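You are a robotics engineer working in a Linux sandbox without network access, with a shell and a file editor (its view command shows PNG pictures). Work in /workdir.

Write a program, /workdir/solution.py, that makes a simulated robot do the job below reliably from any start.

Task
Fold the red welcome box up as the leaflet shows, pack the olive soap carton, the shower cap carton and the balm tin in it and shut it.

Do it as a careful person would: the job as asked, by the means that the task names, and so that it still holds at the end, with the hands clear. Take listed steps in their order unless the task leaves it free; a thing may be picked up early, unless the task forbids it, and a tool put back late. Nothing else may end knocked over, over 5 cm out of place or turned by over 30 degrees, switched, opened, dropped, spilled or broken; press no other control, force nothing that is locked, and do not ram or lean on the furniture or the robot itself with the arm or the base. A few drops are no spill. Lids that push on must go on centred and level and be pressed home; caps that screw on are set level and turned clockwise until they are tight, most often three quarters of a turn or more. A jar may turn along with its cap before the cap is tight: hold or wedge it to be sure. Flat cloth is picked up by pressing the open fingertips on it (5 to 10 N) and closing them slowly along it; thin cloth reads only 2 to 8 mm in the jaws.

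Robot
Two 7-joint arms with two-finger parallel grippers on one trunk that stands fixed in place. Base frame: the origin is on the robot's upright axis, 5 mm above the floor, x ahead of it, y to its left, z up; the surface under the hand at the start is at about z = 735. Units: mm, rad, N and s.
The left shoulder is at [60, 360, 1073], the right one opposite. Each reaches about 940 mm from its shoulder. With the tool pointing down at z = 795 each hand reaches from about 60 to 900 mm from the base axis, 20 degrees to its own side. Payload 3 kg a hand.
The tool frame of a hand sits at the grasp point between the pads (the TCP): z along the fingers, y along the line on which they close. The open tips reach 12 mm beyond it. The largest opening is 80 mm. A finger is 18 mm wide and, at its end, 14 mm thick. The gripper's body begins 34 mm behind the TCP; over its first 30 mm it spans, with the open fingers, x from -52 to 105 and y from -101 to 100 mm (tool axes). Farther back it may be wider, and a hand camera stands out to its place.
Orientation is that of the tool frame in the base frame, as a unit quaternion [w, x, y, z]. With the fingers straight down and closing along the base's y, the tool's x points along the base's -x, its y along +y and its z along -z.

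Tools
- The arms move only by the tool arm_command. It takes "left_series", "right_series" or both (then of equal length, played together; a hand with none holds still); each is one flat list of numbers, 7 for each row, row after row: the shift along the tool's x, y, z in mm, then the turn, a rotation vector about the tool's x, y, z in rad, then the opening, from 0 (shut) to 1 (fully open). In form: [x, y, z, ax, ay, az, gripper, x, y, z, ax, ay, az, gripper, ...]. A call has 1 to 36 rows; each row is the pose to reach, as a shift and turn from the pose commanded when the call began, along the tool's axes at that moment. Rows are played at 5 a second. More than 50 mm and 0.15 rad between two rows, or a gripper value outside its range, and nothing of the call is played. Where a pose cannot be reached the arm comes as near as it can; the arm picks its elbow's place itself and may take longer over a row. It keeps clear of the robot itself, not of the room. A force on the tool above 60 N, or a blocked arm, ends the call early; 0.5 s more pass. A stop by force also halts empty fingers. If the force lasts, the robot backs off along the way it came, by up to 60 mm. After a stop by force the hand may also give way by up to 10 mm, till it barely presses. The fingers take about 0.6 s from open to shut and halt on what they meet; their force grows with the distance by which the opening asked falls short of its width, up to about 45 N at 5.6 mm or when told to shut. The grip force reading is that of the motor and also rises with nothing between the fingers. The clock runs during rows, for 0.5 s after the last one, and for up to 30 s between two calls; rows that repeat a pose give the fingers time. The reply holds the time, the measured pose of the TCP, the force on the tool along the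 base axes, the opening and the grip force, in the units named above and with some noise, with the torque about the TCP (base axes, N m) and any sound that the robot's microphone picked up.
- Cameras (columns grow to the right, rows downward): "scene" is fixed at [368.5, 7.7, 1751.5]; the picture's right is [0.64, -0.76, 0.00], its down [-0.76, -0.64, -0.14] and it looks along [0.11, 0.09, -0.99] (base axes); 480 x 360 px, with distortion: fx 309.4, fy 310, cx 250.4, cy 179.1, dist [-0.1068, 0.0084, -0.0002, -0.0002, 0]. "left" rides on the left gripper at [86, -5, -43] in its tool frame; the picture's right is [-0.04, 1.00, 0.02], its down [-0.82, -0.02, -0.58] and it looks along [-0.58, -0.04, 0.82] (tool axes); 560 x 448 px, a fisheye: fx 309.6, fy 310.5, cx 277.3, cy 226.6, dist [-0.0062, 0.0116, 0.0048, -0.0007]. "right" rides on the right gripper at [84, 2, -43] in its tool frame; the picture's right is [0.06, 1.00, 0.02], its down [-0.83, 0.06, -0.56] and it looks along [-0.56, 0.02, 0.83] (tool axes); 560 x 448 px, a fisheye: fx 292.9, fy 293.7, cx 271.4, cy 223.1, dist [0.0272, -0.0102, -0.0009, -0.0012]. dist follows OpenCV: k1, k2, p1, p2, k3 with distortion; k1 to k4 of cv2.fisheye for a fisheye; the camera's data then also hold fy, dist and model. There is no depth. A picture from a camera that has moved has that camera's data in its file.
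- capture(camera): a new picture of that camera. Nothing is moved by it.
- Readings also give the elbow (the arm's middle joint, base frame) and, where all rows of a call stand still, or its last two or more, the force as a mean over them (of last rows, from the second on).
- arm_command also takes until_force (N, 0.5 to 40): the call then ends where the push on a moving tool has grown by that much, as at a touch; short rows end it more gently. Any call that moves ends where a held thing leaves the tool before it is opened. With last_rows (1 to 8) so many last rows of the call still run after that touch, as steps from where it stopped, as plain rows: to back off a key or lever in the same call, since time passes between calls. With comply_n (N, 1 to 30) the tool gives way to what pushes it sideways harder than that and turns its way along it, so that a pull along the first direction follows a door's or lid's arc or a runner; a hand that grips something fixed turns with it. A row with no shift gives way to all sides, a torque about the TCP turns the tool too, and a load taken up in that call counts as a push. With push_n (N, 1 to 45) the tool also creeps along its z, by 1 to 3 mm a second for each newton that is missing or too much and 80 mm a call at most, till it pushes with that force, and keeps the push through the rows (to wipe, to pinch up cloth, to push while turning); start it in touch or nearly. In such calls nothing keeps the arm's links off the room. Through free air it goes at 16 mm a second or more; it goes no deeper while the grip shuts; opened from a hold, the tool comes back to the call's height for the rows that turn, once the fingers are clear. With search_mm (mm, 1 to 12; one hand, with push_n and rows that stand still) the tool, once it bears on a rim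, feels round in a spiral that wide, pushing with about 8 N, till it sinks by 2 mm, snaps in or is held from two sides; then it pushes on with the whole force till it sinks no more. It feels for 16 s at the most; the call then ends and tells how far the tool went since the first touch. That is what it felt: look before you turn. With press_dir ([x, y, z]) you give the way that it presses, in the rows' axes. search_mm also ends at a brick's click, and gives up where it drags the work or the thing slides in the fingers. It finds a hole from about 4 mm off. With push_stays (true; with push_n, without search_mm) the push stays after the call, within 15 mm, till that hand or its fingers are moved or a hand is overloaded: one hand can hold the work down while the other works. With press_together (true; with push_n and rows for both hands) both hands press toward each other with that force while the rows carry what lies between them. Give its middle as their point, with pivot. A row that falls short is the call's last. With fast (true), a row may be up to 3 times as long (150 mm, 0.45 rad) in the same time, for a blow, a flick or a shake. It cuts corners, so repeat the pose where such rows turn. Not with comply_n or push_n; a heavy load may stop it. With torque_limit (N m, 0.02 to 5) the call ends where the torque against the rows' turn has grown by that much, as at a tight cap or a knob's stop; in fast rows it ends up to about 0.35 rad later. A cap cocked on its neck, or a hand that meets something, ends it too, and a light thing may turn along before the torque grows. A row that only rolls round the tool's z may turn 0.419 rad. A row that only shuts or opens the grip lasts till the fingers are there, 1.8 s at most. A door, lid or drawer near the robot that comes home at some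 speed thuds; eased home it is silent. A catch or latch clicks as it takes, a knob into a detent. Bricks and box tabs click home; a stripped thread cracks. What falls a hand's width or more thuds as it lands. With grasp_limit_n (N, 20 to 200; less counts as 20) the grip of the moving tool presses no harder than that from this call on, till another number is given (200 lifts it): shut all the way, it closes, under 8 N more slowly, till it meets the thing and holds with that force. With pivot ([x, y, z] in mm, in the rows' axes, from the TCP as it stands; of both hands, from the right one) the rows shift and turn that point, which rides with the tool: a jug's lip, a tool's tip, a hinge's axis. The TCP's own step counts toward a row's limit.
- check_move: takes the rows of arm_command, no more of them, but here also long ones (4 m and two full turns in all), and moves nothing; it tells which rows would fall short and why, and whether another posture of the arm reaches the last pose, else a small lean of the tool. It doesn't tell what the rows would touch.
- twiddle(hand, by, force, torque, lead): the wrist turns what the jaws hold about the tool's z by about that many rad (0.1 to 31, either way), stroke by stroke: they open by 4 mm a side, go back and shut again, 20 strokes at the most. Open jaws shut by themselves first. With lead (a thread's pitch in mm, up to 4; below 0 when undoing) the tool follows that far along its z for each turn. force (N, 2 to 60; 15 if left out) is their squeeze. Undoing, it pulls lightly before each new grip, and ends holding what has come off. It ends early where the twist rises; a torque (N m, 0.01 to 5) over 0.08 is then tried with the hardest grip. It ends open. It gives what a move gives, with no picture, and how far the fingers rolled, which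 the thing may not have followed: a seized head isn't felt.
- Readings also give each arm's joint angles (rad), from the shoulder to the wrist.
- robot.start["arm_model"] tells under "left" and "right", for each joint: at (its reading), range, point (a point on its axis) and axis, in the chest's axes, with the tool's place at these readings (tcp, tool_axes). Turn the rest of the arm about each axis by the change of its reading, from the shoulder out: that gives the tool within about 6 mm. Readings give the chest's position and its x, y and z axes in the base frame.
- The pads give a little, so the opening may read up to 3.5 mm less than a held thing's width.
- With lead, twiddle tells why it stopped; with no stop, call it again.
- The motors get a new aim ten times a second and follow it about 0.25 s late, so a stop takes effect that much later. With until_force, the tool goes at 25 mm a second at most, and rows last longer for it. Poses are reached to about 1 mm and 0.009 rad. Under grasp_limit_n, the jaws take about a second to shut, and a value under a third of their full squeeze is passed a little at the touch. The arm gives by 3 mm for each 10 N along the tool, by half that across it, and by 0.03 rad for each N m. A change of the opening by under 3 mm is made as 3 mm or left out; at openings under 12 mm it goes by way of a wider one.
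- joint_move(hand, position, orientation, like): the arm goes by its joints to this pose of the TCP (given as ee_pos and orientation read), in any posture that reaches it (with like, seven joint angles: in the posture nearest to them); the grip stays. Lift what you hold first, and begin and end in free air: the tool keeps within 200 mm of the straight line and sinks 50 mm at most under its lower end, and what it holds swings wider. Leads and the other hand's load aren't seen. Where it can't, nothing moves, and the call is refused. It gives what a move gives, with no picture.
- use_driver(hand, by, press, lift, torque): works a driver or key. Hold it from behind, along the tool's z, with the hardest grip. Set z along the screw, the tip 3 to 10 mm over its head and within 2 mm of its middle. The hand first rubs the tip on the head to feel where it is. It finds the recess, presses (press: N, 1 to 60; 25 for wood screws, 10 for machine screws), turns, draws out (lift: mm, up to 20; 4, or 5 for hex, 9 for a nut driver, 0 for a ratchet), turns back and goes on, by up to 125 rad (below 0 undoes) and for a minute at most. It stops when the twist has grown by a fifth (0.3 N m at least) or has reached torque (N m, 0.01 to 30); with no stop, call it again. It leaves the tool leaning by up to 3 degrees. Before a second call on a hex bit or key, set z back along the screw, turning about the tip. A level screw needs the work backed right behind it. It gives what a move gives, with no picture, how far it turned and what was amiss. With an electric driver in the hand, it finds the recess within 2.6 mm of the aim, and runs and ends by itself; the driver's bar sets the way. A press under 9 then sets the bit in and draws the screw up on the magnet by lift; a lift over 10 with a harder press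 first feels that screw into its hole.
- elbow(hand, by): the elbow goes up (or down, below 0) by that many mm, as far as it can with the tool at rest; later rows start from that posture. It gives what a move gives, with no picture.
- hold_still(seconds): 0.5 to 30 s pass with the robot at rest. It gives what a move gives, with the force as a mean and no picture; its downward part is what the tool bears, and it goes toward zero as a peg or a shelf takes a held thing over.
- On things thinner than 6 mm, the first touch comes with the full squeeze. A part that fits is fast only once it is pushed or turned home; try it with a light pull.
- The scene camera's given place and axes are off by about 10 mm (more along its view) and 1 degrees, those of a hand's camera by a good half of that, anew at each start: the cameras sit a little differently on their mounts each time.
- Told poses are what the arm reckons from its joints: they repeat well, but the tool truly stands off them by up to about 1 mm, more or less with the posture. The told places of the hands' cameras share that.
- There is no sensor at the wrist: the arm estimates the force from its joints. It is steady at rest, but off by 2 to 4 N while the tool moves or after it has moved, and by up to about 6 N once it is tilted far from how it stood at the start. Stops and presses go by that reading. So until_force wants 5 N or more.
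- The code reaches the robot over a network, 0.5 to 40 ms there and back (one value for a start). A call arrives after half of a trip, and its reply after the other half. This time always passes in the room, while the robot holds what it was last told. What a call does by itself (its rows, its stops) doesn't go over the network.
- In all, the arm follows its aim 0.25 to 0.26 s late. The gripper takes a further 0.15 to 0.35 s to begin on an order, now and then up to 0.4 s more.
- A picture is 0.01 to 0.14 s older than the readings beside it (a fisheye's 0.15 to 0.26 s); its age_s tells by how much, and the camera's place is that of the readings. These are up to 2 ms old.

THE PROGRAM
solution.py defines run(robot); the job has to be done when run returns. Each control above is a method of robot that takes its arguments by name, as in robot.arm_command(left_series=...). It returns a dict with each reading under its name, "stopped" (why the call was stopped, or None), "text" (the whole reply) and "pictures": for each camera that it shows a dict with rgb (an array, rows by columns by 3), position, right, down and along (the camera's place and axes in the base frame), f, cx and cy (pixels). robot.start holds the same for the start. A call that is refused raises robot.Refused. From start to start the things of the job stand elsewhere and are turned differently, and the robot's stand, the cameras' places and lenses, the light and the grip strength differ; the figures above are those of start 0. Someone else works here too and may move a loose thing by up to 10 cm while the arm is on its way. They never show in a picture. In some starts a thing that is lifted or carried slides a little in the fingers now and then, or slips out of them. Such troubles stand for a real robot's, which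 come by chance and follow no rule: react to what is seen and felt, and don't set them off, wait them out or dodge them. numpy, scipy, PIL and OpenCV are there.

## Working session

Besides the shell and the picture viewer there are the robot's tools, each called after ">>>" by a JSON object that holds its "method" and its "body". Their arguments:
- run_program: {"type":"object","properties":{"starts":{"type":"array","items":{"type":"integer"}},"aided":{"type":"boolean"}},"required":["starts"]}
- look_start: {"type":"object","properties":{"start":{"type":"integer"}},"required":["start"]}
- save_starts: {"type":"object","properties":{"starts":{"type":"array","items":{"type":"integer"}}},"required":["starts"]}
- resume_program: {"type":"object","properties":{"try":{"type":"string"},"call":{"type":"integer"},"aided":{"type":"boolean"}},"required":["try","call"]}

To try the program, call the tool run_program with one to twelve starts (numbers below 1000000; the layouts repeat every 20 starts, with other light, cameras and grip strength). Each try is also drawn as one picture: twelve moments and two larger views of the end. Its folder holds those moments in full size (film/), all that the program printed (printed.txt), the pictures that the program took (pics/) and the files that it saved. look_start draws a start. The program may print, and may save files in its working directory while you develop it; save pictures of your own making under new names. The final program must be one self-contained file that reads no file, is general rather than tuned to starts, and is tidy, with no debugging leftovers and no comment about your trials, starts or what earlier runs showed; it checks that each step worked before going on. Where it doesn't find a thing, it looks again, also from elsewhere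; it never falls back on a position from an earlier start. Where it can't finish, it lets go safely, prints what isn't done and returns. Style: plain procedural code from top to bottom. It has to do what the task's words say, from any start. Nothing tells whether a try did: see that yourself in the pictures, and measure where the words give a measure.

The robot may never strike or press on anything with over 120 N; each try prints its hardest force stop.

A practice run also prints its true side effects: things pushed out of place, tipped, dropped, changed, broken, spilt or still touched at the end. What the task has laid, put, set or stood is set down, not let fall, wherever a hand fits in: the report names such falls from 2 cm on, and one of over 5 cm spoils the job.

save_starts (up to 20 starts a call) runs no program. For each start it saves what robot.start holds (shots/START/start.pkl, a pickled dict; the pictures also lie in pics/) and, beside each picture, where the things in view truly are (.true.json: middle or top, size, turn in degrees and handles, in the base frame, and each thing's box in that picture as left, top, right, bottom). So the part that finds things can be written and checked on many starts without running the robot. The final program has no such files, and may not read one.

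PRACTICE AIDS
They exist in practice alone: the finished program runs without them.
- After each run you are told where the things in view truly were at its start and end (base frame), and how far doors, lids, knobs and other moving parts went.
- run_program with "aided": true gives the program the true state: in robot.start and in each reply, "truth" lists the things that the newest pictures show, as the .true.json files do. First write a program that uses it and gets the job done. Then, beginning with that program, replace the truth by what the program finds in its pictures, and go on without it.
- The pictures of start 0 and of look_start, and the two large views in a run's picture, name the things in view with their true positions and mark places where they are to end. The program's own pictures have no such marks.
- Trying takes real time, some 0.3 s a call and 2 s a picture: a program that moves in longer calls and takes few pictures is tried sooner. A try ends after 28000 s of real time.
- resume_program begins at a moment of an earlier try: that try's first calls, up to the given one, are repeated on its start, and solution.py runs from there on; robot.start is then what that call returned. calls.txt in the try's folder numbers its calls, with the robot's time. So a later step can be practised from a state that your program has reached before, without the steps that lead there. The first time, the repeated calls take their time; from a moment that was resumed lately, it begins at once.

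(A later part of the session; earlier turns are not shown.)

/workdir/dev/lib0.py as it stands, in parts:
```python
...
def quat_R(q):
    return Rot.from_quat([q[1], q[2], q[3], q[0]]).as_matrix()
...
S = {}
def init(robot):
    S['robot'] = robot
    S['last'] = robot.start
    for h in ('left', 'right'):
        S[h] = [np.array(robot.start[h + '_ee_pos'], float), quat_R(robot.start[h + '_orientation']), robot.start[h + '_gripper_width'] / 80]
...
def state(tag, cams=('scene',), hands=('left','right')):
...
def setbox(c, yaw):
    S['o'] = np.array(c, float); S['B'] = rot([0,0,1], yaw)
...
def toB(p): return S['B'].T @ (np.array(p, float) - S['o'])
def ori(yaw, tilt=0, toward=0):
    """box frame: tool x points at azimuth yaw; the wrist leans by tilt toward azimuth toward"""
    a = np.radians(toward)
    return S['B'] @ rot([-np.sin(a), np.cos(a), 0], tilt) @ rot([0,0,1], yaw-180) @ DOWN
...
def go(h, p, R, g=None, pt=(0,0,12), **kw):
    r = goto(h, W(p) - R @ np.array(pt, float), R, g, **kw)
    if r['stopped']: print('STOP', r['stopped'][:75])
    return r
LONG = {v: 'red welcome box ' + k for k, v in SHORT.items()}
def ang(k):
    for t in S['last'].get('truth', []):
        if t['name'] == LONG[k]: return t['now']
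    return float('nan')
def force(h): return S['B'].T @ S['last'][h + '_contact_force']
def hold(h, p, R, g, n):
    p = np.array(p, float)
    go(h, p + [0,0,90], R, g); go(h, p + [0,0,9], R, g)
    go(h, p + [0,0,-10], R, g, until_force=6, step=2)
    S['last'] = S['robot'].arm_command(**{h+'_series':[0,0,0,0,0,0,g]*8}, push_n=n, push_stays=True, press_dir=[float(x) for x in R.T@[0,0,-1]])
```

```bash
cd /workdir; cat >> dev/lib0.py <<'EOF'
def press(h, n, want=(0,0), rounds=2):
    R, g = S[h][1], S[h][2]
    for k in range(rounds):
        F = force(h)
        d = R.T @ S['B'] @ np.array([F[0]-want[0], F[1]-want[1], 0]) * 0.17
        S['last'] = S['robot'].arm_command(**{h+'_series':[float(d[0]),float(d[1]),float(d[2]),0,0,0,g]*5}, push_n=n, push_stays=True, press_dir=[float(x) for x in R.T@[0,0,-1]])
def pivot(k):
    for t in S['last'].get('truth', []):
        if t['name'] == LONG[k]: return toB(t['pivot'])
EOF
cat > dev/e5.py <<'EOF'
def run(robot):
    init(robot)
    setbox([469,268,737], -10)
    go('left', [0,100,200], ori(90), 1)
    hold('left', [30,0,3], ori(0, 5, 0), 1, 35)
    print(force('left').round(1), end=' ')
    for k in range(3):
        press('left', 35, rounds=1); print(force('left').round(1), end=' ')
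    state('hold', hands=())
    go('right', [-160,-200,100], ori(180), 1)
    go('right', [-160,0,100], ori(180), 1)
    tests = [('side', ori(180), 0.3, (-9,0,12), -0.5), ('sidetilt', ori(180,4,180), 0.3, (-9,0,12), 0.7),('outer', ori(250,2,180), 0.0, None, 0), ('corner', ori(200,2,180), 0.6, None, 0)]
    for name, R, g, pt, z0 in tests:
      if pt is None:
          pt = max([(x,y*(g*40+14),12) for x in (-9,9) for y in (-1,1)], key=lambda q:(S['B'].T@R@np.array(q))[0])
      if name=='outer': continue
      out=[name]
      for inter, n in ((2,1),(4,1),(2,5),(4,5)):
        v = 0
        e = pivot('LS')[0]
        go('right', [e-58,v,20], R, g, pt)
        go('right', [e-58,v,z0], R, g, pt, step=10)
        go('right', [e-51.2+inter,v,z0], R, g, pt, step=3)
        F = force('right')
        go('right', [e-51.2+inter+0.8,v,9], R, g, pt, step=9.9/n)
        F2 = force('right'); a1 = ang('LS')
        S['last']=robot.hold_still(seconds=2); a2=ang('LS')
        go('right', [e-58,v,10], R, g, pt)
        out.append(f'\n  i{inter} n{n} e{e:.0f} F({F[0]:.0f},{F[2]:.0f}) a={a1} F({F2[0]:.0f},{F2[2]:.0f}) 2s:{a2} rel:{ang("LS")} L{force("left").round()}')
        if ang('LS') > 0.5:
            go('right', [-145,v,20], R, g, pt); go('right', [-120,v,20], R, g, pt); go('right', [-120,v,z0+2.5], R, g, pt, step=8); go('right', [-120,v,20], R, g, pt)
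            out.append(f'flat {ang("LS")}')
      print(' '.join(out))
EOF
cat dev/lib0.py dev/e5.py > solution.py
```

```text
(no output)
```

>>> {"method": "run_program", "body": {"starts": [1], "aided": true}}

```text
start 1: the program ran to its end; ended at 154 s after 131 calls; force stops 0; side effects: welcome box is still touched; picture: runs/010_start1/film.png
truly, at the start (base frame, mm): red welcome box middle [469.0, 268.0, 738.0], turned -10.0 degrees; olive soap carton middle [461.0, -18.0, 751.0], turned -38.0 degrees; red welcome box inside top [469.0, 270.0, 740.0], turned -10.0 degrees; shower cap carton middle [384.0, -62.0, 750.0], turned -19.0 degrees; balm tin middle [541.0, -16.0, 749.0], turned -73.0 degrees; toiletries tray middle [468.0, -37.0, 743.0], turned -66.0 degrees; red welcome box right back ear middle [595.0, 339.0, 738.0], turned to 0.0 degrees (shut 90.0, open 0.0); red welcome box right lid wing middle [600.0, 430.0, 738.0], turned to 0.0 degrees (shut 90.0, open 0.0); red welcome box back wall middle [485.0, 359.0, 738.0], turned to -0.0 degrees (shut 90.0, open 0.0); red welcome box lid middle [500.0, 445.0, 738.0], turned to -0.0 degrees (shut 90.0, open 0.0); red welcome box right side middle [580.0, 249.0, 738.0], turned to -0.0 degrees (shut 90.0, open 0.0); red welcome box inner wall middle [444.0, 121.0, 738.0], turned to -0.0 degrees (shut 90.0, open 0.0); red welcome box lid flap middle [514.0, 526.0, 738.0], turned to 0.0 degrees (shut 90.0, open 0.0); box leaflet middle [766.0, 214.0, 870.0], turned -98.0 degrees; red welcome box wall top middle [448.0, 149.0, 738.0], turned to -0.0 degrees (shut 90.0, open 0.0); red welcome box left lid wing middle [401.0, 465.0, 738.0], turned to 0.0 degrees (shut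 90.0, open 0.0)
truly, at the end (base frame, mm): red welcome box middle [470.0, 268.0, 738.0], turned -10.0 degrees; olive soap carton middle [461.0, -18.0, 751.0], turned -38.0 degrees; red welcome box inside top [470.0, 270.0, 740.0], turned -10.0 degrees; balm tin middle [541.0, -16.0, 749.0], turned -73.0 degrees; red welcome box left side middle [359.0, 287.0, 739.0], turned to 1.0 degrees (shut 90.0, open 0.0); red welcome box right side middle [580.0, 249.0, 738.0], turned to 0.0 degrees (shut 90.0, open 0.0); red welcome box left front ear middle [343.0, 196.0, 739.0], turned to -0.0 degrees (shut 90.0, open 0.0); red welcome box back wall middle [486.0, 359.0, 738.0], turned to 0.0 degrees (shut 90.0, open 0.0); red welcome box front wall middle [454.0, 177.0, 738.0], turned to -0.0 degrees (shut 90.0, open 0.0); red welcome box right back ear middle [596.0, 339.0, 738.0], turned to 0.0 degrees (shut 90.0, open 0.0); red welcome box right front ear middle [564.0, 158.0, 738.0], turned to -0.0 degrees (shut 90.0, open 0.0); red welcome box wall top middle [449.0, 149.0, 738.0], turned to -0.0 degrees (shut 90.0, open 0.0); red welcome box left back ear middle [375.0, 378.0, 739.0], turned to -0.0 degrees (shut 90.0, open 0.0); red welcome box inner wall middle [444.0, 121.0, 738.0], turned to -0.0 degrees (shut 90.0, open 0.0); red welcome box lid middle [500.0, 445.0, 738.0], turned to -0.0 degrees (shut 90.0, open 0.0); red welcome box right lid wing middle [600.0, 430.0, 738.0], turned to 0.0 degrees (shut 90.0, open 0.0)
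truly, parts that move: red welcome box right back ear turns from 90 (shut) to 0 (open) degrees: 0 at the start, 0 to 0 on the way, 0 at the end; red welcome box right lid wing turns from 90 (shut) to 0 (open) degrees: 0 at the start, 0 to 0 on the way, 0 at the end; red welcome box back wall turns from 90 (shut) to 0 (open) degrees: -0 at the start, -0 to -0 on the way, 0 at the end; red welcome box lid turns from 90 (shut) to 0 (open) degrees: -0 at the start, -0 to -0 on the way, -0 at the end; red welcome box right side turns from 90 (shut) to 0 (open) degrees: -0 at the start, -0 to -0 on the way, 0 at the end; red welcome box inner wall turns from 90 (shut) to 0 (open) degrees: -0 at the start, -0 to -0 on the way, -0 at the end; red welcome box lid flap turns from 90 (shut) to 0 (open) degrees: 0 at the start, 0 to 0 on the way, 0 at the end; red welcome box wall top turns from 90 (shut) to 0 (open) degrees: -0 at the start, -0 to -0 on the way, -0 at the end
STOP stopped in row 6 (left hand): the force on the tool changed by as much as w
[-13.8   1.1  34.3] [-8.7  0.9 37.3] [-5.   0.5 35.6] [-5.   0.7 35.6] hold t=16.1 |  | 0 0 1 -10 0 | 
side 
  i2 n1 e-86 F(-3,4) a=1.1 F(-1,-1) 2s:1.1 rel:1.1 L[-5.  1. 36.] flat 1.1 
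  i4 n1 e-86 F(-5,4) a=1.1 F(-1,-0) 2s:1.1 rel:1.1 L[-1.  0. 33.] flat 1.1 
  i2 n5 e-86 F(-2,3) a=1.1 F(0,1) 2s:1.1 rel:1.1 L[-1.  0. 33.] flat 1.1 
  i4 n5 e-86 F(-4,3) a=1.1 F(0,-0) 2s:1.1 rel:1.1 L[-1.  0. 34.] flat 1.1
sidetilt 
  i2 n1 e-86 F(-0,4) a=1.1 F(-0,1) 2s:1.1 rel:1.1 L[-1.  0. 34.] flat 1.1 
  i4 n1 e-86 F(-5,5) a=1.1 F(-0,0) 2s:1.1 rel:1.1 L[-1.  0. 34.] flat 1.1 
  i2 n5 e-86 F(-4,6) a=1.1 F(1,0) 2s:1.1 rel:1.1 L[-0. -0. 33.] flat 1.1 
  i4 n5 e-86 F(-6,5) a=1.1 F(-1,-0) 2s:1.1 rel:1.1 L[-1.  0. 34.] flat 1.1
corner 
  i2 n1 e-86 F(-6,6) a=1.1 F(-2,0) 2s:1.1 rel:1.1 L[-1.  0. 34.] flat 1.1 
  i4 n1 e-86 F(-6,4) a=1.1 F(2,0) 2s:1.1 rel:1.1 L[-1.  0. 34.] flat 1.0 
  i2 n5 e-86 F(-5,6) a=1.0 F(-2,2) 2s:1.0 rel:1.0 L[-1.  0. 34.] flat 1.0 
  i4 n5 e-86 F(-6,6) a=1.0 F(-0,1) 2s:1.0 rel:1.0 L[-1.  0. 34.] flat 1.0
```

```bash
cd /workdir; python3 - <<'EOF'
s=open('dev/e5.py').read()
a=s.index("    tests = ");b=s.index("    for name, R")
s=s[:a]+"    tests = [('side', ori(180), 0.3, (-8.5,0,12), 0.4), ('sidetilt', ori(180,4,180), 0.3, (-8.5,0,12), 1.6),('corner', ori(200,2,180), 0.6, None, 1)]\n"+s[b:]
s=s.replace("((2,1),(4,1),(2,5),(4,5))","((4,1),(6,1),(6,5),(9,2))")
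s=s.replace("        F = force('right')\n","        F = force('right'); q=toB(S['last']['right_ee_pos']+quat_R(S['last']['right_orientation'])@np.array(pt))\n").replace("e{e:.0f} F","e{e:.0f} q({q[0]:.1f},{q[2]:.1f}) F").replace("z0+2.5","z0+0.5")
open('dev/e5.py','w').write(s)
EOF
cat dev/lib0.py dev/e5.py > solution.py
```

```text
(no output)
```

>>> {"method": "run_program", "body": {"starts": [1], "aided": true}}

```text
start 1: the program ran to its end; ended at 116 s after 87 calls; force stops 0; side effects: welcome box is still touched; picture: runs/011_start1/film.png
truly, at the start (base frame, mm): red welcome box middle [469.0, 268.0, 738.0], turned -10.0 degrees; olive soap carton middle [461.0, -18.0, 751.0], turned -38.0 degrees; red welcome box inside top [469.0, 270.0, 740.0], turned -10.0 degrees; shower cap carton middle [384.0, -62.0, 750.0], turned -19.0 degrees; balm tin middle [541.0, -16.0, 749.0], turned -73.0 degrees; toiletries tray middle [468.0, -37.0, 743.0], turned -66.0 degrees; red welcome box right back ear middle [595.0, 339.0, 738.0], turned to 0.0 degrees (shut 90.0, open 0.0); red welcome box right lid wing middle [600.0, 430.0, 738.0], turned to 0.0 degrees (shut 90.0, open 0.0); red welcome box back wall middle [485.0, 359.0, 738.0], turned to -0.0 degrees (shut 90.0, open 0.0); red welcome box lid middle [500.0, 445.0, 738.0], turned to -0.0 degrees (shut 90.0, open 0.0); red welcome box right side middle [580.0, 249.0, 738.0], turned to -0.0 degrees (shut 90.0, open 0.0); red welcome box inner wall middle [444.0, 121.0, 738.0], turned to -0.0 degrees (shut 90.0, open 0.0); red welcome box lid flap middle [514.0, 526.0, 738.0], turned to 0.0 degrees (shut 90.0, open 0.0); box leaflet middle [766.0, 214.0, 870.0], turned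 -98.0 degrees; red welcome box wall top middle [448.0, 149.0, 738.0], turned to -0.0 degrees (shut 90.0, open 0.0); red welcome box left lid wing middle [401.0, 465.0, 738.0], turned to 0.0 degrees (shut 90.0, open 0.0)
truly, at the end (base frame, mm): red welcome box middle [470.0, 268.0, 738.0], turned -10.0 degrees; olive soap carton middle [461.0, -18.0, 751.0], turned -38.0 degrees; red welcome box inside top [470.0, 270.0, 740.0], turned -10.0 degrees; balm tin middle [541.0, -16.0, 749.0], turned -73.0 degrees; red welcome box left side middle [359.0, 287.0, 738.0], turned to 0.0 degrees (shut 90.0, open 0.0); red welcome box right side middle [580.0, 249.0, 738.0], turned to 0.0 degrees (shut 90.0, open 0.0); red welcome box back wall middle [486.0, 359.0, 738.0], turned to 0.0 degrees (shut 90.0, open 0.0); red welcome box front wall middle [454.0, 177.0, 738.0], turned to -0.0 degrees (shut 90.0, open 0.0); red welcome box left front ear middle [344.0, 196.0, 738.0], turned to 0.0 degrees (shut 90.0, open 0.0); red welcome box right back ear middle [596.0, 339.0, 738.0], turned to 0.0 degrees (shut 90.0, open 0.0); red welcome box right front ear middle [564.0, 158.0, 738.0], turned to -0.0 degrees (shut 90.0, open 0.0); red welcome box wall top middle [449.0, 149.0, 738.0], turned to -0.0 degrees (shut 90.0, open 0.0); red welcome box left back ear middle [375.0, 378.0, 738.0], turned to 0.0 degrees (shut 90.0, open 0.0); red welcome box inner wall middle [444.0, 121.0, 738.0], turned to -0.0 degrees (shut 90.0, open 0.0); red welcome box lid middle [501.0, 445.0, 738.0], turned to -0.0 degrees (shut 90.0, open 0.0); red welcome box right lid wing middle [601.0, 430.0, 738.0], turned to 0.0 degrees (shut 90.0, open 0.0)
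truly, parts that move: red welcome box right back ear turns from 90 (shut) to 0 (open) degrees: 0 at the start, 0 to 0 on the way, 0 at the end; red welcome box right lid wing turns from 90 (shut) to 0 (open) degrees: 0 at the start, 0 to 0 on the way, 0 at the end; red welcome box back wall turns from 90 (shut) to 0 (open) degrees: -0 at the start, -0 to -0 on the way, 0 at the end; red welcome box lid turns from 90 (shut) to 0 (open) degrees: -0 at the start, -0 to -0 on the way, -0 at the end; red welcome box right side turns from 90 (shut) to 0 (open) degrees: -0 at the start, -0 to -0 on the way, 0 at the end; red welcome box inner wall turns from 90 (shut) to 0 (open) degrees: -0 at the start, -0 to -0 on the way, -0 at the end; red welcome box lid flap turns from 90 (shut) to 0 (open) degrees: 0 at the start, 0 to 0 on the way, 0 at the end; red welcome box wall top turns from 90 (shut) to 0 (open) degrees: -0 at the start, -0 to -0 on the way, -0 at the end
STOP stopped in row 6 (left hand): the force on the tool changed by as much as w
[-13.8   1.1  34.3] [-8.7  0.9 37.3] [-5.   0.5 35.6] [-5.   0.7 35.6] hold t=16.1 |  | 0 0 1 -10 0 | 
side 
  i4 n1 e-86 q(-141.0,0.5) F(0,0) a=0.0 F(-1,0) 2s:0.0 rel:0.0 L[-4.  0. 36.] 
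  i6 n1 e-86 q(-139.3,0.3) F(-2,1) a=0.0 F(-1,0) 2s:0.0 rel:0.0 L[-4.  0. 35.] 
  i6 n5 e-86 q(-138.8,0.3) F(-0,1) a=0.0 F(0,0) 2s:0.0 rel:0.0 L[-1. -0. 34.] 
  i9 n2 e-85 q(-137.1,0.3) F(-2,2) a=1.4 F(-2,-1) 2s:1.4 rel:1.4 L[-1.  0. 34.] flat -0.0
sidetilt 
  i4 n1 e-85 q(-149.6,1.8) F(-1,1) a=0.0 F(0,-1) 2s:0.0 rel:0.0 L[-1. -0. 33.] 
  i6 n1 e-85 q(-147.5,1.4) F(-2,1) a=0.0 F(-1,1) 2s:0.0 rel:0.0 L[-1. -0. 34.] 
  i6 n5 e-85 q(-147.1,1.5) F(-1,-0) a=0.0 F(-1,-1) 2s:0.0 rel:0.0 L[-2.  0. 34.] 
  i9 n2 e-85 q(-145.1,1.3) F(-3,2) a=0.0 F(-2,0) 2s:0.0 rel:0.0 L[-2.  0. 34.]
corner 
  i4 n1 e-85 q(-149.6,1.9) F(-2,4) a=0.0 F(-0,-1) 2s:0.0 rel:0.0 L[-1.  0. 35.] 
  i6 n1 e-85 q(-147.5,1.5) F(-2,2) a=0.0 F(-1,2) 2s:0.0 rel:0.0 L[-1.  0. 34.] 
  i6 n5 e-85 q(-147.6,1.8) F(-3,2) a=0.0 F(0,-0) 2s:0.0 rel:0.0 L[-1.  0. 34.] 
  i9 n2 e-85 q(-144.5,1.9) F(-3,4) a=0.0 F(0,0) 2s:0.0 rel:0.0 L[-2.  0. 34.]
```

```bash
cd /workdir; python3 - <<'EOF'
s=open('dev/lib0.py').read()
s=s.replace("        S['last'] = r\n","        S['last'] = r; notes(r)\n")
s+='''
def notes(r):
    for l in r['text'].split('\\n'):
        if not l.startswith(('t:','left_','right_','chest','stopped in','left joints','right joints')): print('NOTE', l[:300])
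'''
open('dev/lib0.py','w').write(s)
s=open('dev/e5.py').read()
s=s.replace("in tests:","in tests[:1]:").replace("((4,1),(6,1),(6,5),(9,2))","((4,1),)").replace("        F2 = force","        state('x')\n        F2 = force")
open('dev/e5b.py','w').write(s)
EOF
cat dev/lib0.py dev/e5b.py > solution.py
```

```text
(no output)
```

>>> {"method": "run_program", "body": {"starts": [1], "aided": true}}

```text
start 1: the program ran to its end; ended at 31 s after 18 calls; force stops 0; side effects: welcome box is still touched; picture: runs/012_start1/film.png
truly, at the start (base frame, mm): red welcome box middle [469.0, 268.0, 738.0], turned -10.0 degrees; olive soap carton middle [461.0, -18.0, 751.0], turned -38.0 degrees; red welcome box inside top [469.0, 270.0, 740.0], turned -10.0 degrees; shower cap carton middle [384.0, -62.0, 750.0], turned -19.0 degrees; balm tin middle [541.0, -16.0, 749.0], turned -73.0 degrees; toiletries tray middle [468.0, -37.0, 743.0], turned -66.0 degrees; red welcome box right back ear middle [595.0, 339.0, 738.0], turned to 0.0 degrees (shut 90.0, open 0.0); red welcome box right lid wing middle [600.0, 430.0, 738.0], turned to 0.0 degrees (shut 90.0, open 0.0); red welcome box back wall middle [485.0, 359.0, 738.0], turned to -0.0 degrees (shut 90.0, open 0.0); red welcome box lid middle [500.0, 445.0, 738.0], turned to -0.0 degrees (shut 90.0, open 0.0); red welcome box right side middle [580.0, 249.0, 738.0], turned to -0.0 degrees (shut 90.0, open 0.0); red welcome box inner wall middle [444.0, 121.0, 738.0], turned to -0.0 degrees (shut 90.0, open 0.0); red welcome box lid flap middle [514.0, 526.0, 738.0], turned to 0.0 degrees (shut 90.0, open 0.0); box leaflet middle [766.0, 214.0, 870.0], turned -98.0 degrees; red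 welcome box wall top middle [448.0, 149.0, 738.0], turned to -0.0 degrees (shut 90.0, open 0.0); red welcome box left lid wing middle [401.0, 465.0, 738.0], turned to 0.0 degrees (shut 90.0, open 0.0)
truly, at the end (base frame, mm): red welcome box middle [470.0, 268.0, 738.0], turned -10.0 degrees; olive soap carton middle [461.0, -18.0, 751.0], turned -38.0 degrees; red welcome box inside top [470.0, 270.0, 740.0], turned -10.0 degrees; shower cap carton middle [384.0, -62.0, 750.0], turned -19.0 degrees; balm tin middle [541.0, -16.0, 749.0], turned -73.0 degrees; red welcome box left front ear middle [343.0, 196.0, 738.0], turned to 0.0 degrees (shut 90.0, open 0.0); red welcome box left side middle [359.0, 287.0, 738.0], turned to 0.1 degrees (shut 90.0, open 0.0); red welcome box right side middle [580.0, 249.0, 738.0], turned to 0.0 degrees (shut 90.0, open 0.0); red welcome box front wall middle [454.0, 177.0, 738.0], turned to -0.0 degrees (shut 90.0, open 0.0); red welcome box back wall middle [485.0, 359.0, 738.0], turned to 0.0 degrees (shut 90.0, open 0.0); red welcome box right back ear middle [596.0, 339.0, 738.0], turned to 0.0 degrees (shut 90.0, open 0.0); red welcome box right front ear middle [564.0, 158.0, 738.0], turned to -0.0 degrees (shut 90.0, open 0.0); red welcome box wall top middle [449.0, 149.0, 738.0], turned to -0.0 degrees (shut 90.0, open 0.0); red welcome box left back ear middle [375.0, 378.0, 738.0], turned to 0.0 degrees (shut 90.0, open 0.0); red welcome box inner wall middle [444.0, 121.0, 738.0], turned to -0.0 degrees (shut 90.0, open 0.0); red welcome box lid middle [500.0, 445.0, 738.0], turned to -0.0 degrees (shut 90.0, open 0.0)
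truly, parts that move: red welcome box right back ear turns from 90 (shut) to 0 (open) degrees: 0 at the start, 0 to 0 on the way, 0 at the end; red welcome box right lid wing turns from 90 (shut) to 0 (open) degrees: 0 at the start, 0 to 0 on the way, 0 at the end; red welcome box back wall turns from 90 (shut) to 0 (open) degrees: -0 at the start, -0 to -0 on the way, 0 at the end; red welcome box lid turns from 90 (shut) to 0 (open) degrees: -0 at the start, -0 to -0 on the way, -0 at the end; red welcome box right side turns from 90 (shut) to 0 (open) degrees: -0 at the start, -0 to -0 on the way, 0 at the end; red welcome box inner wall turns from 90 (shut) to 0 (open) degrees: -0 at the start, -0 to -0 on the way, -0 at the end; red welcome box lid flap turns from 90 (shut) to 0 (open) degrees: 0 at the start, 0 to 0 on the way, 0 at the end; red welcome box wall top turns from 90 (shut) to 0 (open) degrees: -0 at the start, -0 to -0 on the way, -0 at the end
STOP stopped in row 7 (left hand): the force on the tool changed by as much as w
[-13.3   0.3  34.5] [-6.9 -0.3 34.4] [-3.6 -0.7 33.1] [-4.5 -0.7 36.1] hold t=16.2 |  | 0 0 1 -10 0 | 
NOTE right hand out of reach, approached as far as the arm can: row 5 (row 5: the arm would meet the other arm; short by 19.0 mm and 0.0 rad)
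NOTE right hand out of reach, approached as far as the arm can: row 1 (row 1: the arm would meet the other arm; short by 9.0 mm and 0.0 rad)
x t=26.8 |  | 1 0 1 -10 0 | l:[31.9,-0.1,15.2] F[-4,0,36] w80.0 r:[-145.5,-52.2,12.6] F[-4,2,0] w24.1
side 
  i4 n1 e-86 q(-137.0,0.6) F(-5,-0) a=0.0 F(-4,-0) 2s:0.0 rel:0.1 L[-4. -1. 35.]
```

```bash
cd /workdir; cat > dev/e6.py <<'EOF'
def run(robot):
    init(robot)
    setbox([469,268,737], -10)
    H, M = 'right', 'left'
    go(M, [-160,100,150], ori(180), 1)
    go(H, [50,-200,200], ori(270), 1)
    hold(H, [50,-10,3], ori(0, 5, 0), 1, 35)
    press(H, 35)
    state('hold', hands=(H,))
    go(M, [-160,10,100], ori(180), 1)
    tests = [('side', ori(180), 0.3, (-8.5,0,12), 0.4), ('sidetilt', ori(180,4,180), 0.3, (-8.5,0,12), 1.6),('corner', ori(160,2,180), 0.6, None, 1)]
    for name, R, g, pt, z0 in tests:
      if pt is None:
          pt = max([(x,y*(g*40+14),12) for x in (-9,9) for y in (-1,1)], key=lambda q:(S['B'].T@R@np.array(q))[0])
      out=[name]
      for inter, n in ((3,1),(5,1),(5,5),(8,2)):
        v = 10
        e = pivot('LS')[0]
        go(M, [e-58,v,20], R, g, pt)
        go(M, [e-58,v,z0], R, g, pt, step=10)
        go(M, [e-51.2+inter,v,z0], R, g, pt, step=3)
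        F = force(M); q=toB(S['last'][M+'_ee_pos']+quat_R(S['last'][M+'_orientation'])@np.array(pt))
        go(M, [e-51.2+inter+0.8,v,9], R, g, pt, step=9.9/n)
        F2 = force(M); a1 = ang('LS')
        S['last']=robot.hold_still(seconds=2); a2=ang('LS')
        go(M, [e-58,v,10], R, g, pt)
        out.append(f'\n  i{inter} n{n} e{e:.0f} q({q[0]:.1f},{q[2]:.1f}) F({F[0]:.0f},{F[2]:.0f}) a={a1} F({F2[0]:.0f},{F2[2]:.0f}) 2s:{a2} rel:{ang("LS")} L{force(H).round()}')
        if ang('LS') > 0.5:
            go(M, [-145,v,20], R, g, pt); go(M, [-120,v,20], R, g, pt); go(M, [-120,v,z0+0.5], R, g, pt, step=8); go(M, [-120,v,20], R, g, pt)
            out.append(f'flat {ang("LS")}')
      print(' '.join(out))
EOF
cat dev/lib0.py dev/e6.py > solution.py
```

```text
(no output)
```

>>> {"method": "run_program", "body": {"starts": [1], "aided": true}}

```text
start 1: the program ran to its end; ended at 112 s after 86 calls; force stops 0; side effects: welcome box is still touched; picture: runs/013_start1/film.png
truly, at the start (base frame, mm): red welcome box middle [469.0, 268.0, 738.0], turned -10.0 degrees; olive soap carton middle [461.0, -18.0, 751.0], turned -38.0 degrees; red welcome box inside top [469.0, 270.0, 740.0], turned -10.0 degrees; shower cap carton middle [384.0, -62.0, 750.0], turned -19.0 degrees; balm tin middle [541.0, -16.0, 749.0], turned -73.0 degrees; toiletries tray middle [468.0, -37.0, 743.0], turned -66.0 degrees; red welcome box right back ear middle [595.0, 339.0, 738.0], turned to 0.0 degrees (shut 90.0, open 0.0); red welcome box right lid wing middle [600.0, 430.0, 738.0], turned to 0.0 degrees (shut 90.0, open 0.0); red welcome box back wall middle [485.0, 359.0, 738.0], turned to -0.0 degrees (shut 90.0, open 0.0); red welcome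 box lid middle [500.0, 445.0, 738.0], turned to -0.0 degrees (shut 90.0, open 0.0); red welcome box right side middle [580.0, 249.0, 738.0], turned to -0.0 degrees (shut 90.0, open 0.0); red welcome box inner wall middle [444.0, 121.0, 738.0], turned to -0.0 degrees (shut 90.0, open 0.0); red welcome box lid flap middle [514.0, 526.0, 738.0], turned to 0.0 degrees (shut 90.0, open 0.0); box leaflet middle [766.0, 214.0, 870.0], turned -98.0 degrees; red welcome box wall top middle [448.0, 149.0, 738.0], turned to -0.0 degrees (shut 90.0, open 0.0); red welcome box left lid wing middle [401.0, 465.0, 738.0], turned to 0.0 degrees (shut 90.0, open 0.0)
truly, at the end (base frame, mm): red welcome box middle [471.0, 270.0, 738.0], turned -10.0 degrees; olive soap carton middle [461.0, -18.0, 751.0], turned -38.0 degrees; red welcome box inside top [471.0, 271.0, 740.0], turned -10.0 degrees; shower cap carton middle [384.0, -62.0, 750.0], turned -19.0 degrees; balm tin middle [541.0, -16.0, 749.0], turned -73.0 degrees; red welcome box right side middle [582.0, 250.0, 738.0], turned to 0.0 degrees (shut 90.0, open 0.0); red welcome box left side middle [361.0, 289.0, 738.0], turned to -0.0 degrees (shut 90.0, open 0.0); red welcome box front wall middle [455.0, 179.0, 738.0], turned to 0.0 degrees (shut 90.0, open 0.0); red welcome box left front ear middle [345.0, 198.0, 738.0], turned to 0.1 degrees (shut 90.0, open 0.0); red welcome box right front ear middle [565.0, 159.0, 738.0], turned to 0.0 degrees (shut 90.0, open 0.0); red welcome box back wall middle [487.0, 361.0, 738.0], turned to 0.0 degrees (shut 90.0, open 0.0); red welcome box right back ear middle [597.0, 341.0, 738.0], turned to 0.0 degrees (shut 90.0, open 0.0); red welcome box wall top middle [450.0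, 150.0, 738.0], turned to -0.0 degrees (shut 90.0, open 0.0); red welcome box left back ear middle [377.0, 380.0, 738.0], turned to 0.1 degrees (shut 90.0, open 0.0); red welcome box inner wall middle [445.0, 122.0, 738.0], turned to -0.0 degrees (shut 90.0, open 0.0); red welcome box lid middle [502.0, 446.0, 738.0], turned to -0.0 degrees (shut 90.0, open 0.0)
truly, parts that move: red welcome box right back ear turns from 90 (shut) to 0 (open) degrees: 0 at the start, 0 to 0 on the way, 0 at the end; red welcome box right lid wing turns from 90 (shut) to 0 (open) degrees: 0 at the start, 0 to 0 on the way, 0 at the end; red welcome box back wall turns from 90 (shut) to 0 (open) degrees: -0 at the start, -0 to -0 on the way, 0 at the end; red welcome box lid turns from 90 (shut) to 0 (open) degrees: -0 at the start, -0 to -0 on the way, -0 at the end; red welcome box right side turns from 90 (shut) to 0 (open) degrees: -0 at the start, -0 to -0 on the way, 0 at the end; red welcome box inner wall turns from 90 (shut) to 0 (open) degrees: -0 at the start, -0 to -0 on the way, -0 at the end; red welcome box lid flap turns from 90 (shut) to 0 (open) degrees: 0 at the start, 0 to 0 on the way, 0 at the end; red welcome box wall top turns from 90 (shut) to 0 (open) degrees: -0 at the start, -0 to -0 on the way, -0 at the end
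STOP stopped in row 8 (right hand): the force on the tool changed by as much as 
hold t=17.8 |  | 1 2 1 -10 0 | r:[52.4,-7.9,15.4] F[-1,-2,36] w80.0
NOTE left hand out of reach, approached as far as the arm can: row 1 (row 1: the arm would meet the other arm; short by 17.0 mm and 0.0 rad)
side 
  i3 n1 e-86 q(-136.5,0.9) F(-14,2) a=0.5 F(-0,-2) 2s:0.5 rel:0.5 L[-1. -1. 36.] 
  i5 n1 e-86 q(-136.1,0.3) F(-19,-0) a=0.6 F(-1,-1) 2s:0.6 rel:0.6 L[-0. -1. 34.] flat -0.0 
  i5 n5 e-85 q(-147.0,0.3) F(-1,-1) a=-0.0 F(-3,-3) 2s:-0.0 rel:-0.0 L[-2. -2. 36.] 
  i8 n2 e-85 q(-143.6,1.0) F(-1,-2) a=-0.0 F(-1,-2) 2s:-0.0 rel:-0.0 L[-1. -2. 35.]
sidetilt 
  i3 n1 e-85 q(-149.5,1.5) F(-1,0) a=-0.0 F(1,-2) 2s:-0.0 rel:-0.0 L[-2. -1. 35.] 
  i5 n1 e-85 q(-146.8,1.7) F(-3,-0) a=-0.0 F(-1,-2) 2s:-0.0 rel:-0.0 L[-2. -1. 35.] 
  i5 n5 e-85 q(-146.7,1.8) F(-2,0) a=-0.0 F(-2,-2) 2s:-0.0 rel:-0.0 L[-1. -1. 35.] 
  i8 n2 e-85 q(-143.7,1.7) F(-1,-3) a=-0.0 F(-1,-0) 2s:-0.0 rel:-0.0 L[-1. -2. 34.]
corner 
  i3 n1 e-85 q(-149.5,1.4) F(-3,0) a=-0.0 F(-0,-0) 2s:-0.0 rel:-0.0 L[-1. -1. 35.] 
  i5 n1 e-85 q(-146.5,1.5) F(-3,1) a=-0.0 F(-0,-1) 2s:-0.0 rel:-0.0 L[-1. -1. 35.] 
  i5 n5 e-85 q(-146.8,1.5) F(-2,4) a=-0.0 F(-1,-2) 2s:-0.0 rel:-0.0 L[-1. -1. 35.] 
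  i8 n2 e-85 q(-143.6,1.5) F(-3,2) a=-0.0 F(-1,-0) 2s:-0.0 rel:-0.0 L[-1. -1. 35.]
```

```bash
cd /workdir; cat >> dev/lib0.py <<'EOF'
def tip(h, pt=(0,0,12)):
    return toB(S['last'][h+'_ee_pos']+quat_R(S['last'][h+'_orientation'])@np.array(pt))
EOF
cat > dev/e6.py <<'EOF'
def run(robot):
    init(robot)
    setbox([469,268,737], -10)
    H, M = 'right', 'left'
    go(M, [-160,100,150], ori(180), 1)
    go(H, [50,-200,200], ori(270), 1)
    hold(H, [60,0,5], ori(0, 20, 0), 1, 25)
    press(H, 25)
    state('hold', hands=(H,))
    go(M, [-160,10,100], ori(180), 1)
    tests = [('side', ori(180), 0.3, (-8.5,0,12), -0.5), ('side', ori(180), 0.3, (-8.5,0,12), -0.5), ('sidetilt', ori(180,5,180), 0.3, (-8.5,0,12), 0.8),('corner', ori(150,0,180), 0.6, None, -0.5),('pad', ori(90,3,180), 1, (0,-40,12), 0.2)]
    for name, R, g, pt, z0 in tests:
      if pt is None:
          pt = max([(x,y*(g*40+14),12) for x in (-9,9) for y in (-1,1)], key=lambda q:(S['B'].T@R@np.array(q))[0])
      if name=='pad' and (S['B'].T@R@np.array(pt))[0]>0: pt=(0,40,12)
      for inter in (2,3.5):
        v = 10
        e = pivot('LS')[0]
        go(M, [e-58,v,20], R, g, pt)
        go(M, [e-56,v,z0], R, g, pt, step=10)
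        go(M, [e-51.2+inter,v,z0], R, g, pt, step=3)
        F = force(M); q=tip(M,pt)
        out=[f'{name} i{inter} e{e:.0f} q({q[0]:.1f},{q[2]:.1f}) F({F[0]:.0f},{F[2]:.0f}) {ang("LS")}']
        for dz in (2,4,6,8,11):
            go(M, [e-51.2+inter+dz*dz/100,v,z0+dz], R, g, pt, step=2)
            F = force(M); q=tip(M,pt)
            out.append(f'|{q[2]:.1f}:{ang("LS")*0.894:.1f} {F[0]:.0f},{F[2]:.0f}')
        go(M, [e-58,v,10], R, g, pt)
        print(' '.join(out), 'rel', ang('LS'))
EOF
cat dev/lib0.py dev/e6.py > solution.py
```

```text
(no output)
```

>>> {"method": "run_program", "body": {"starts": [1], "aided": true}}

```text
start 1: the program ran to its end; ended at 102 s after 100 calls; force stops 0; side effects: the hand isn't clear of welcome box; picture: runs/014_start1/film.png
truly, at the start (base frame, mm): red welcome box middle [469.0, 268.0, 738.0], turned -10.0 degrees; olive soap carton middle [461.0, -18.0, 751.0], turned -38.0 degrees; red welcome box inside top [469.0, 270.0, 740.0], turned -10.0 degrees; shower cap carton middle [384.0, -62.0, 750.0], turned -19.0 degrees; balm tin middle [541.0, -16.0, 749.0], turned -73.0 degrees; toiletries tray middle [468.0, -37.0, 743.0], turned -66.0 degrees; red welcome box right back ear middle [595.0, 339.0, 738.0], turned to 0.0 degrees (shut 90.0, open 0.0); red welcome box right lid wing middle [600.0, 430.0, 738.0], turned to 0.0 degrees (shut 90.0, open 0.0); red welcome box back wall middle [485.0, 359.0, 738.0], turned to -0.0 degrees (shut 90.0, open 0.0); red welcome box lid middle [500.0, 445.0, 738.0], turned to -0.0 degrees (shut 90.0, open 0.0); red welcome box right side middle [580.0, 249.0, 738.0], turned to -0.0 degrees (shut 90.0, open 0.0); red welcome box inner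 wall middle [444.0, 121.0, 738.0], turned to -0.0 degrees (shut 90.0, open 0.0); red welcome box lid flap middle [514.0, 526.0, 738.0], turned to 0.0 degrees (shut 90.0, open 0.0); box leaflet middle [766.0, 214.0, 870.0], turned -98.0 degrees; red welcome box wall top middle [448.0, 149.0, 738.0], turned to -0.0 degrees (shut 90.0, open 0.0); red welcome box left lid wing middle [401.0, 465.0, 738.0], turned to 0.0 degrees (shut 90.0, open 0.0)
truly, at the end (base frame, mm): red welcome box middle [509.0, 266.0, 738.0], turned -8.0 degrees; olive soap carton middle [461.0, -18.0, 751.0], turned -38.0 degrees; red welcome box inside top [509.0, 268.0, 740.0], turned -8.0 degrees; shower cap carton middle [384.0, -62.0, 750.0], turned -19.0 degrees; balm tin middle [541.0, -16.0, 749.0], turned -73.0 degrees; red welcome box left side middle [398.0, 282.0, 738.0], turned to 0.0 degrees (shut 90.0, open 0.0); red welcome box front wall middle [495.0, 175.0, 738.0], turned to 0.0 degrees (shut 90.0, open 0.0); red welcome box left back ear middle [411.0, 373.0, 738.0], turned to 0.0 degrees (shut 90.0, open 0.0); red welcome box right side middle [620.0, 250.0, 738.0], turned to 0.0 degrees (shut 90.0, open 0.0); red welcome box left front ear middle [385.0, 190.0, 738.0], turned to 0.0 degrees (shut 90.0, open 0.0); red welcome box wall top middle [491.0, 146.0, 738.0], turned to 0.0 degrees (shut 90.0, open 0.0); red welcome box back wall middle [522.0, 357.0, 738.0], turned to -0.0 degrees (shut 90.0, open 0.0); red welcome box right front ear middle [606.0, 158.0, 738.0], turned to 0.0 degrees (shut 90.0, open 0.0); red welcome box inner wall middle [487.0, 118.0, 738.0], turned to 0.0 degrees (shut 90.0, open 0.0); red welcome box right back ear middle [633.0, 341.0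, 738.0], turned to 0.0 degrees (shut 90.0, open 0.0); red welcome box left lid wing middle [435.0, 461.0, 738.0], turned to 0.0 degrees (shut 90.0, open 0.0)
truly, parts that move: red welcome box right back ear turns from 90 (shut) to 0 (open) degrees: 0 at the start, 0 to 0 on the way, 0 at the end; red welcome box right lid wing turns from 90 (shut) to 0 (open) degrees: 0 at the start, 0 to 0 on the way, 0 at the end; red welcome box back wall turns from 90 (shut) to 0 (open) degrees: -0 at the start, -0 to -0 on the way, -0 at the end; red welcome box lid turns from 90 (shut) to 0 (open) degrees: -0 at the start, -0 to -0 on the way, 0 at the end; red welcome box right side turns from 90 (shut) to 0 (open) degrees: -0 at the start, -0 to -0 on the way, 0 at the end; red welcome box inner wall turns from 90 (shut) to 0 (open) degrees: -0 at the start, -0 to -0 on the way, 0 at the end; red welcome box lid flap turns from 90 (shut) to 0 (open) degrees: 0 at the start, 0 to 0 on the way, 0 at the end; red welcome box wall top turns from 90 (shut) to 0 (open) degrees: -0 at the start, -0 to -0 on the way, 0 at the end
NOTE right hand out of reach, approached as far as the arm can: row 13 (row 13: the arm is stretched; short by 6.0 mm and 0.035 rad)
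NOTE right hand out of reach, approached as far as the arm can: row 2 (row 2: the arm is stretched; short by 9.0 mm and 0.0 rad)
hold t=15.6 |  | 0 0 1 -10 0 | r:[61.3,-11.6,20.2] F[-2,0,0] w80.0
side i2 e-86 q(-135.6,0.3) F(-3,2) -0.0 |1.3:-0.0 1,-2 |2.9:-0.0 -1,-0 |5.4:-0.0 0,-0 |7.5:-0.0 -0,-2 |10.1:-0.0 -0,-2 rel -0.0
side i3.5 e-84 q(-132.3,0.3) F(-6,2) -0.0 |1.2:-0.0 -2,-0 |3.0:-0.0 -2,-1 |5.6:-0.0 -1,-1 |7.0:-0.0 -2,-2 |10.3:-0.0 -3,-1 rel -0.0
side i2 e-80 q(-129.7,0.2) F(-5,3) -0.0 |1.2:-0.0 -1,-1 |2.7:-0.0 -1,-2 |5.1:-0.0 -1,0 |7.5:-0.0 -2,-2 |10.1:-0.0 -2,-1 rel -0.0
side i3.5 e-78 q(-126.4,0.1) F(-3,-0) -0.0 |1.2:-0.0 -1,-2 |3.1:-0.0 2,-3 |4.9:-0.0 0,-2 |7.2:-0.0 -1,-3 |9.7:-0.0 0,-3 rel -0.0
sidetilt i2 e-73 q(-122.1,1.8) F(-6,5) -0.0 |2.6:-0.0 -4,0 |4.3:-0.0 -3,-0 |6.5:-0.0 -4,-1 |8.6:-0.0 -3,-1 |11.9:-0.0 -3,-1 rel -0.0
sidetilt i3.5 e-70 q(-117.9,1.4) F(-6,4) -0.0 |2.7:-0.0 -2,-0 |4.5:-0.0 -2,-1 |6.6:-0.0 -2,-1 |8.2:-0.0 -0,-1 |11.8:-0.0 0,-0 rel -0.0
corner i2 e-65 q(-114.1,0.2) F(-5,5) -0.0 |1.1:-0.0 -2,-1 |3.2:-0.0 -0,0 |5.2:-0.0 -1,-2 |6.9:-0.0 -1,-2 |10.8:-0.0 -2,0 rel -0.0
corner i3.5 e-62 q(-110.0,0.1) F(-5,0) -0.0 |1.1:-0.0 -1,-2 |3.0:-0.0 -1,-1 |4.9:-0.0 0,-0 |7.4:-0.0 -2,-1 |10.3:-0.0 -1,-1 rel -0.0
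NOTE left hand out of reach, approached as far as the arm can: row 7 (row 7: the arm would meet the other arm; short by 4.0 mm and 0.052 rad)
pad i2 e-58 q(-126.5,0.7) F(-9,11) 0.0 |0.8:0.0 0,3 |1.5:0.0 -1,0 |3.2:0.0 -0,-2 |5.0:0.0 -1,-1 |8.9:0.0 -2,-3 rel 0.0
NOTE left hand out of reach, approached as far as the arm can: row 2 (row 2: the arm would meet the other arm; short by 3.0 mm and 0.0 rad)
pad i3.5 e-53 q(-120.7,0.5) F(-8,9) 0.0 |0.7:0.0 -4,6 |1.3:0.0 -2,-2 |3.6:0.0 -1,-1 |4.4:0.0 -2,-2 |4.3:0.0 -2,-2 rel 0.0
```

```bash
cd /workdir; python3 - <<'EOF'
s=open('dev/e6.py').read()
a=s.index("    setbox(");b=s.index("    press(H")
s=s[:a]+"""    b = [t for t in robot.start['truth'] if t['name']=='red welcome box'][0]
    setbox(b['centre'][:2]+[b['foot_top_z'][0]], b['yaw'])
    H, M = 'left', 'right'
    go(M, [-160,-100,150], ori(180), 1)
    go(H, [50,50,200], ori(90), 1)
    hold(H, [40,0,4], ori(0, 10, 0), 1, 25)
"""+s[b:]
s=s.replace("ori(150,0,180)","ori(210,0,180)").replace("ori(90,3,180)","ori(270,3,180)").replace("v = 10","v = 0")
open('dev/e6.py','w').write(s)
EOF
cat dev/lib0.py dev/e6.py > solution.py
```

```text
(no output)
```

>>> {"method": "run_program", "body": {"starts": [17], "aided": true}}

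```text
start 17: the program ran to its end; ended at 106 s after 100 calls; force stops 3, the hardest at 60 N; side effects: welcome box is still touched; welcome box left side is still touched; picture: runs/015_start17/film.png
truly, at the start (base frame, mm): red welcome box middle [519.0, 93.0, 735.0], turned 27.0 degrees; olive soap carton middle [540.0, -169.0, 747.0], turned -122.0 degrees; red welcome box inside top [519.0, 94.0, 736.0], turned 27.0 degrees; shower cap carton middle [556.0, -250.0, 747.0], turned -154.0 degrees; balm tin middle [564.0, -320.0, 747.0], turned 75.0 degrees; red welcome box right side middle [619.0, 144.0, 735.0], turned to -0.0 degrees (shut 90.0, open 0.0); red welcome box right front ear middle [661.0, 61.0, 735.0], turned to -0.0 degrees (shut 90.0, open 0.0); red welcome box right back ear middle [578.0, 225.0, 735.0], turned to 0.0 degrees (shut 90.0, open 0.0); red welcome box front wall middle [561.0, 11.0, 735.0], turned to -0.0 degrees (shut 90.0, open 0.0); red welcome box wall top middle [574.0, -15.0, 735.0], turned to -0.0 degrees (shut 90.0, open 0.0); box leaflet middle [842.0, -53.0, 866.0], turned -104.0 degrees; red welcome box inner wall middle [587.0, -41.0, 735.0], turned to 0.0 degrees (shut 90.0, open 0.0); red welcome box back wall middle [478.0, 175.0, 735.0], turned to -0.0 degrees (shut 90.0, open 0.0); toiletries tray middle [567.0, -232.0, 740.0], turned -173.0 degrees; red welcome box right lid wing middle [527.0, 301.0, 735.0], turned to 0.0 degrees (shut 90.0, open 0.0); red welcome box left side middle [419.0, 42.0, 735.0], turned to -0.0 degrees (shut 90.0, open 0.0)
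truly, at the end (base frame, mm): red welcome box middle [551.0, 101.0, 735.0], turned 28.0 degrees; olive soap carton middle [540.0, -169.0, 747.0], turned -122.0 degrees; red welcome box inside top [550.0, 103.0, 736.0], turned 28.0 degrees; shower cap carton middle [556.0, -250.0, 747.0], turned -154.0 degrees; balm tin middle [564.0, -320.0, 747.0], turned 75.0 degrees; red welcome box left side middle [452.0, 49.0, 735.0], turned to -0.0 degrees (shut 90.0, open 0.0); red welcome box left back ear middle [409.0, 130.0, 735.0], turned to 0.7 degrees (shut 90.0, open 0.0); red welcome box back wall middle [507.0, 183.0, 735.0], turned to -0.0 degrees (shut 90.0, open 0.0); red welcome box front wall middle [594.0, 20.0, 735.0], turned to 0.0 degrees (shut 90.0, open 0.0); red welcome box right side middle [650.0, 154.0, 735.0], turned to 0.2 degrees (shut 90.0, open 0.0); red welcome box wall top middle [607.0, -6.0, 735.0], turned to -0.0 degrees (shut 90.0, open 0.0); red welcome box right back ear middle [606.0, 235.0, 735.0], turned to 0.0 degrees (shut 90.0, open 0.0); red welcome box right front ear middle [693.0, 72.0, 735.0], turned to -0.0 degrees (shut 90.0, open 0.0); red welcome box left front ear middle [495.0, -33.0, 735.0], turned to 0.8 degrees (shut 90.0, open 0.0); red welcome box inner wall middle [621.0, -31.0, 735.0], turned to -0.0 degrees (shut 90.0, open 0.0); red welcome box left lid wing middle [376.0, 215.0, 735.0], turned to 0.0 degrees (shut 90.0, open 0.0)
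truly, parts that move: red welcome box right side turns from 90 (shut) to 0 (open) degrees: -0 at the start, -0 to 0.2 on the way, 0.2 at the end; red welcome box right front ear turns from 90 (shut) to 0 (open) degrees: -0 at the start, -0 to -0 on the way, -0 at the end; red welcome box right back ear turns from 90 (shut) to 0 (open) degrees: 0 at the start, 0 to 0 on the way, 0 at the end; red welcome box front wall turns from 90 (shut) to 0 (open) degrees: -0 at the start, -0 to -0 on the way, 0 at the end; red welcome box wall top turns from 90 (shut) to 0 (open) degrees: -0 at the start, -0 to -0 on the way, -0 at the end; red welcome box inner wall turns from 90 (shut) to 0 (open) degrees: 0 at the start, 0 to 0 on the way, -0 at the end; red welcome box back wall turns from 90 (shut) to 0 (open) degrees: -0 at the start, -0 to -0 on the way, -0 at the end; red welcome box right lid wing turns from 90 (shut) to 0 (open) degrees: 0 at the start, 0 to 0 on the way, 0 at the end
ops so far: 3, the hardest at 60 N
NOTE stops so far: 3, the hardest at 60 N
sidetilt i3.5 e-72 q(-119.8,2.1) F(-1,2) 0.7 |2.8:0.6 -1,0 |4.5:0.6 0,-0 |6.9:0.6 0,-1 |9.2:0.6 -0,-1 |11.8:0.6 0,-2 rel 0.7
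NOTE stops so far: 3, the hardest at 60 N
NOTE stops so far: 3, the hardest at 60 N
NOTE stops so far: 3, the hardest at 60 N
NOTE stops so far: 3, the hardest at 60 N
NOTE stops so far: 3, the hardest at 60 N
NOTE stops so far: 3, the hardest at 60 N
NOTE stops so far: 3, the hardest at 60 N
NOTE stops so far: 3, the hardest at 60 N
NOTE stops so far: 3, the hardest at 60 N
corner i2 e-67 q(-116.3,0.4) F(-2,4) 0.4 |1.3:0.4 -0,-0 |3.4:0.4 0,-1 |5.7:0.4 -0,-1 |7.0:0.4 0,-0 |10.1:0.4 -0,-2 rel 0.5
NOTE stops so far: 3, the hardest at 60 N
NOTE stops so far: 3, the hardest at 60 N
NOTE stops so far: 3, the hardest at 60 N
NOTE stops so far: 3, the hardest at 60 N
NOTE stops so far: 3, the hardest at 60 N
NOTE stops so far: 3, the hardest at 60 N
NOTE stops so far: 3, the hardest at 60 N
NOTE stops so far: 3, the hardest at 60 N
NOTE stops so far: 3, the hardest at 60 N
corner i3.5 e-64 q(-112.7,0.4) F(-3,2) 0.4 |1.5:0.3 -0,-1 |3.1:0.3 -1,-1 |5.0:0.3 0,-1 |7.2:0.3 0,-1 |10.0:0.3 -0,-1 rel 0.3
NOTE right hand out of reach, approached as far as the arm can: row 3 (row 3: the arm would meet the other arm; short by 10.0 mm and 0.14 rad)
NOTE stops so far: 3, the hardest at 60 N
NOTE stops so far: 3, the hardest at 60 N
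NOTE right hand out of reach, approached as far as the arm can: row 2 (row 2: the arm would meet the other arm; short by 5.0 mm and 0.0 rad)
NOTE stops so far: 3, the hardest at 60 N
NOTE stops so far: 3, the hardest at 60 N
NOTE stops so far: 3, the hardest at 60 N
NOTE stops so far: 3, the hardest at 60 N
NOTE stops so far: 3, the hardest at 60 N
NOTE stops so far: 3, the hardest at 60 N
NOTE stops so far: 3, the hardest at 60 N
pad i2 e-60 q(-158.8,0.7) F(-5,20) -0.0 |0.7:-0.0 -2,15 |1.1:-0.0 -0,11 |1.3:-0.0 -2,10 |1.9:-0.0 0,6 |3.1:0.0 -1,-1 rel 0.0
NOTE stops so far: 3, the hardest at 60 N
NOTE stops so far: 3, the hardest at 60 N
NOTE stops so far: 3, the hardest at 60 N
NOTE stops so far: 3, the hardest at 60 N
NOTE stops so far: 3, the hardest at 60 N
NOTE stops so far: 3, the hardest at 60 N
NOTE stops so far: 3, the hardest at 60 N
NOTE stops so far: 3, the hardest at 60 N
NOTE stops so far: 3, the hardest at 60 N
pad i3.5 e-62 q(-160.8,0.1) F(-7,20) -0.1 |0.3:-0.1 -6,15 |1.2:-0.0 -1,11 |1.5:-0.0 -2,9 |1.8:-0.0 -0,6 |3.5:-0.0 -0,-0 rel -0.0
```

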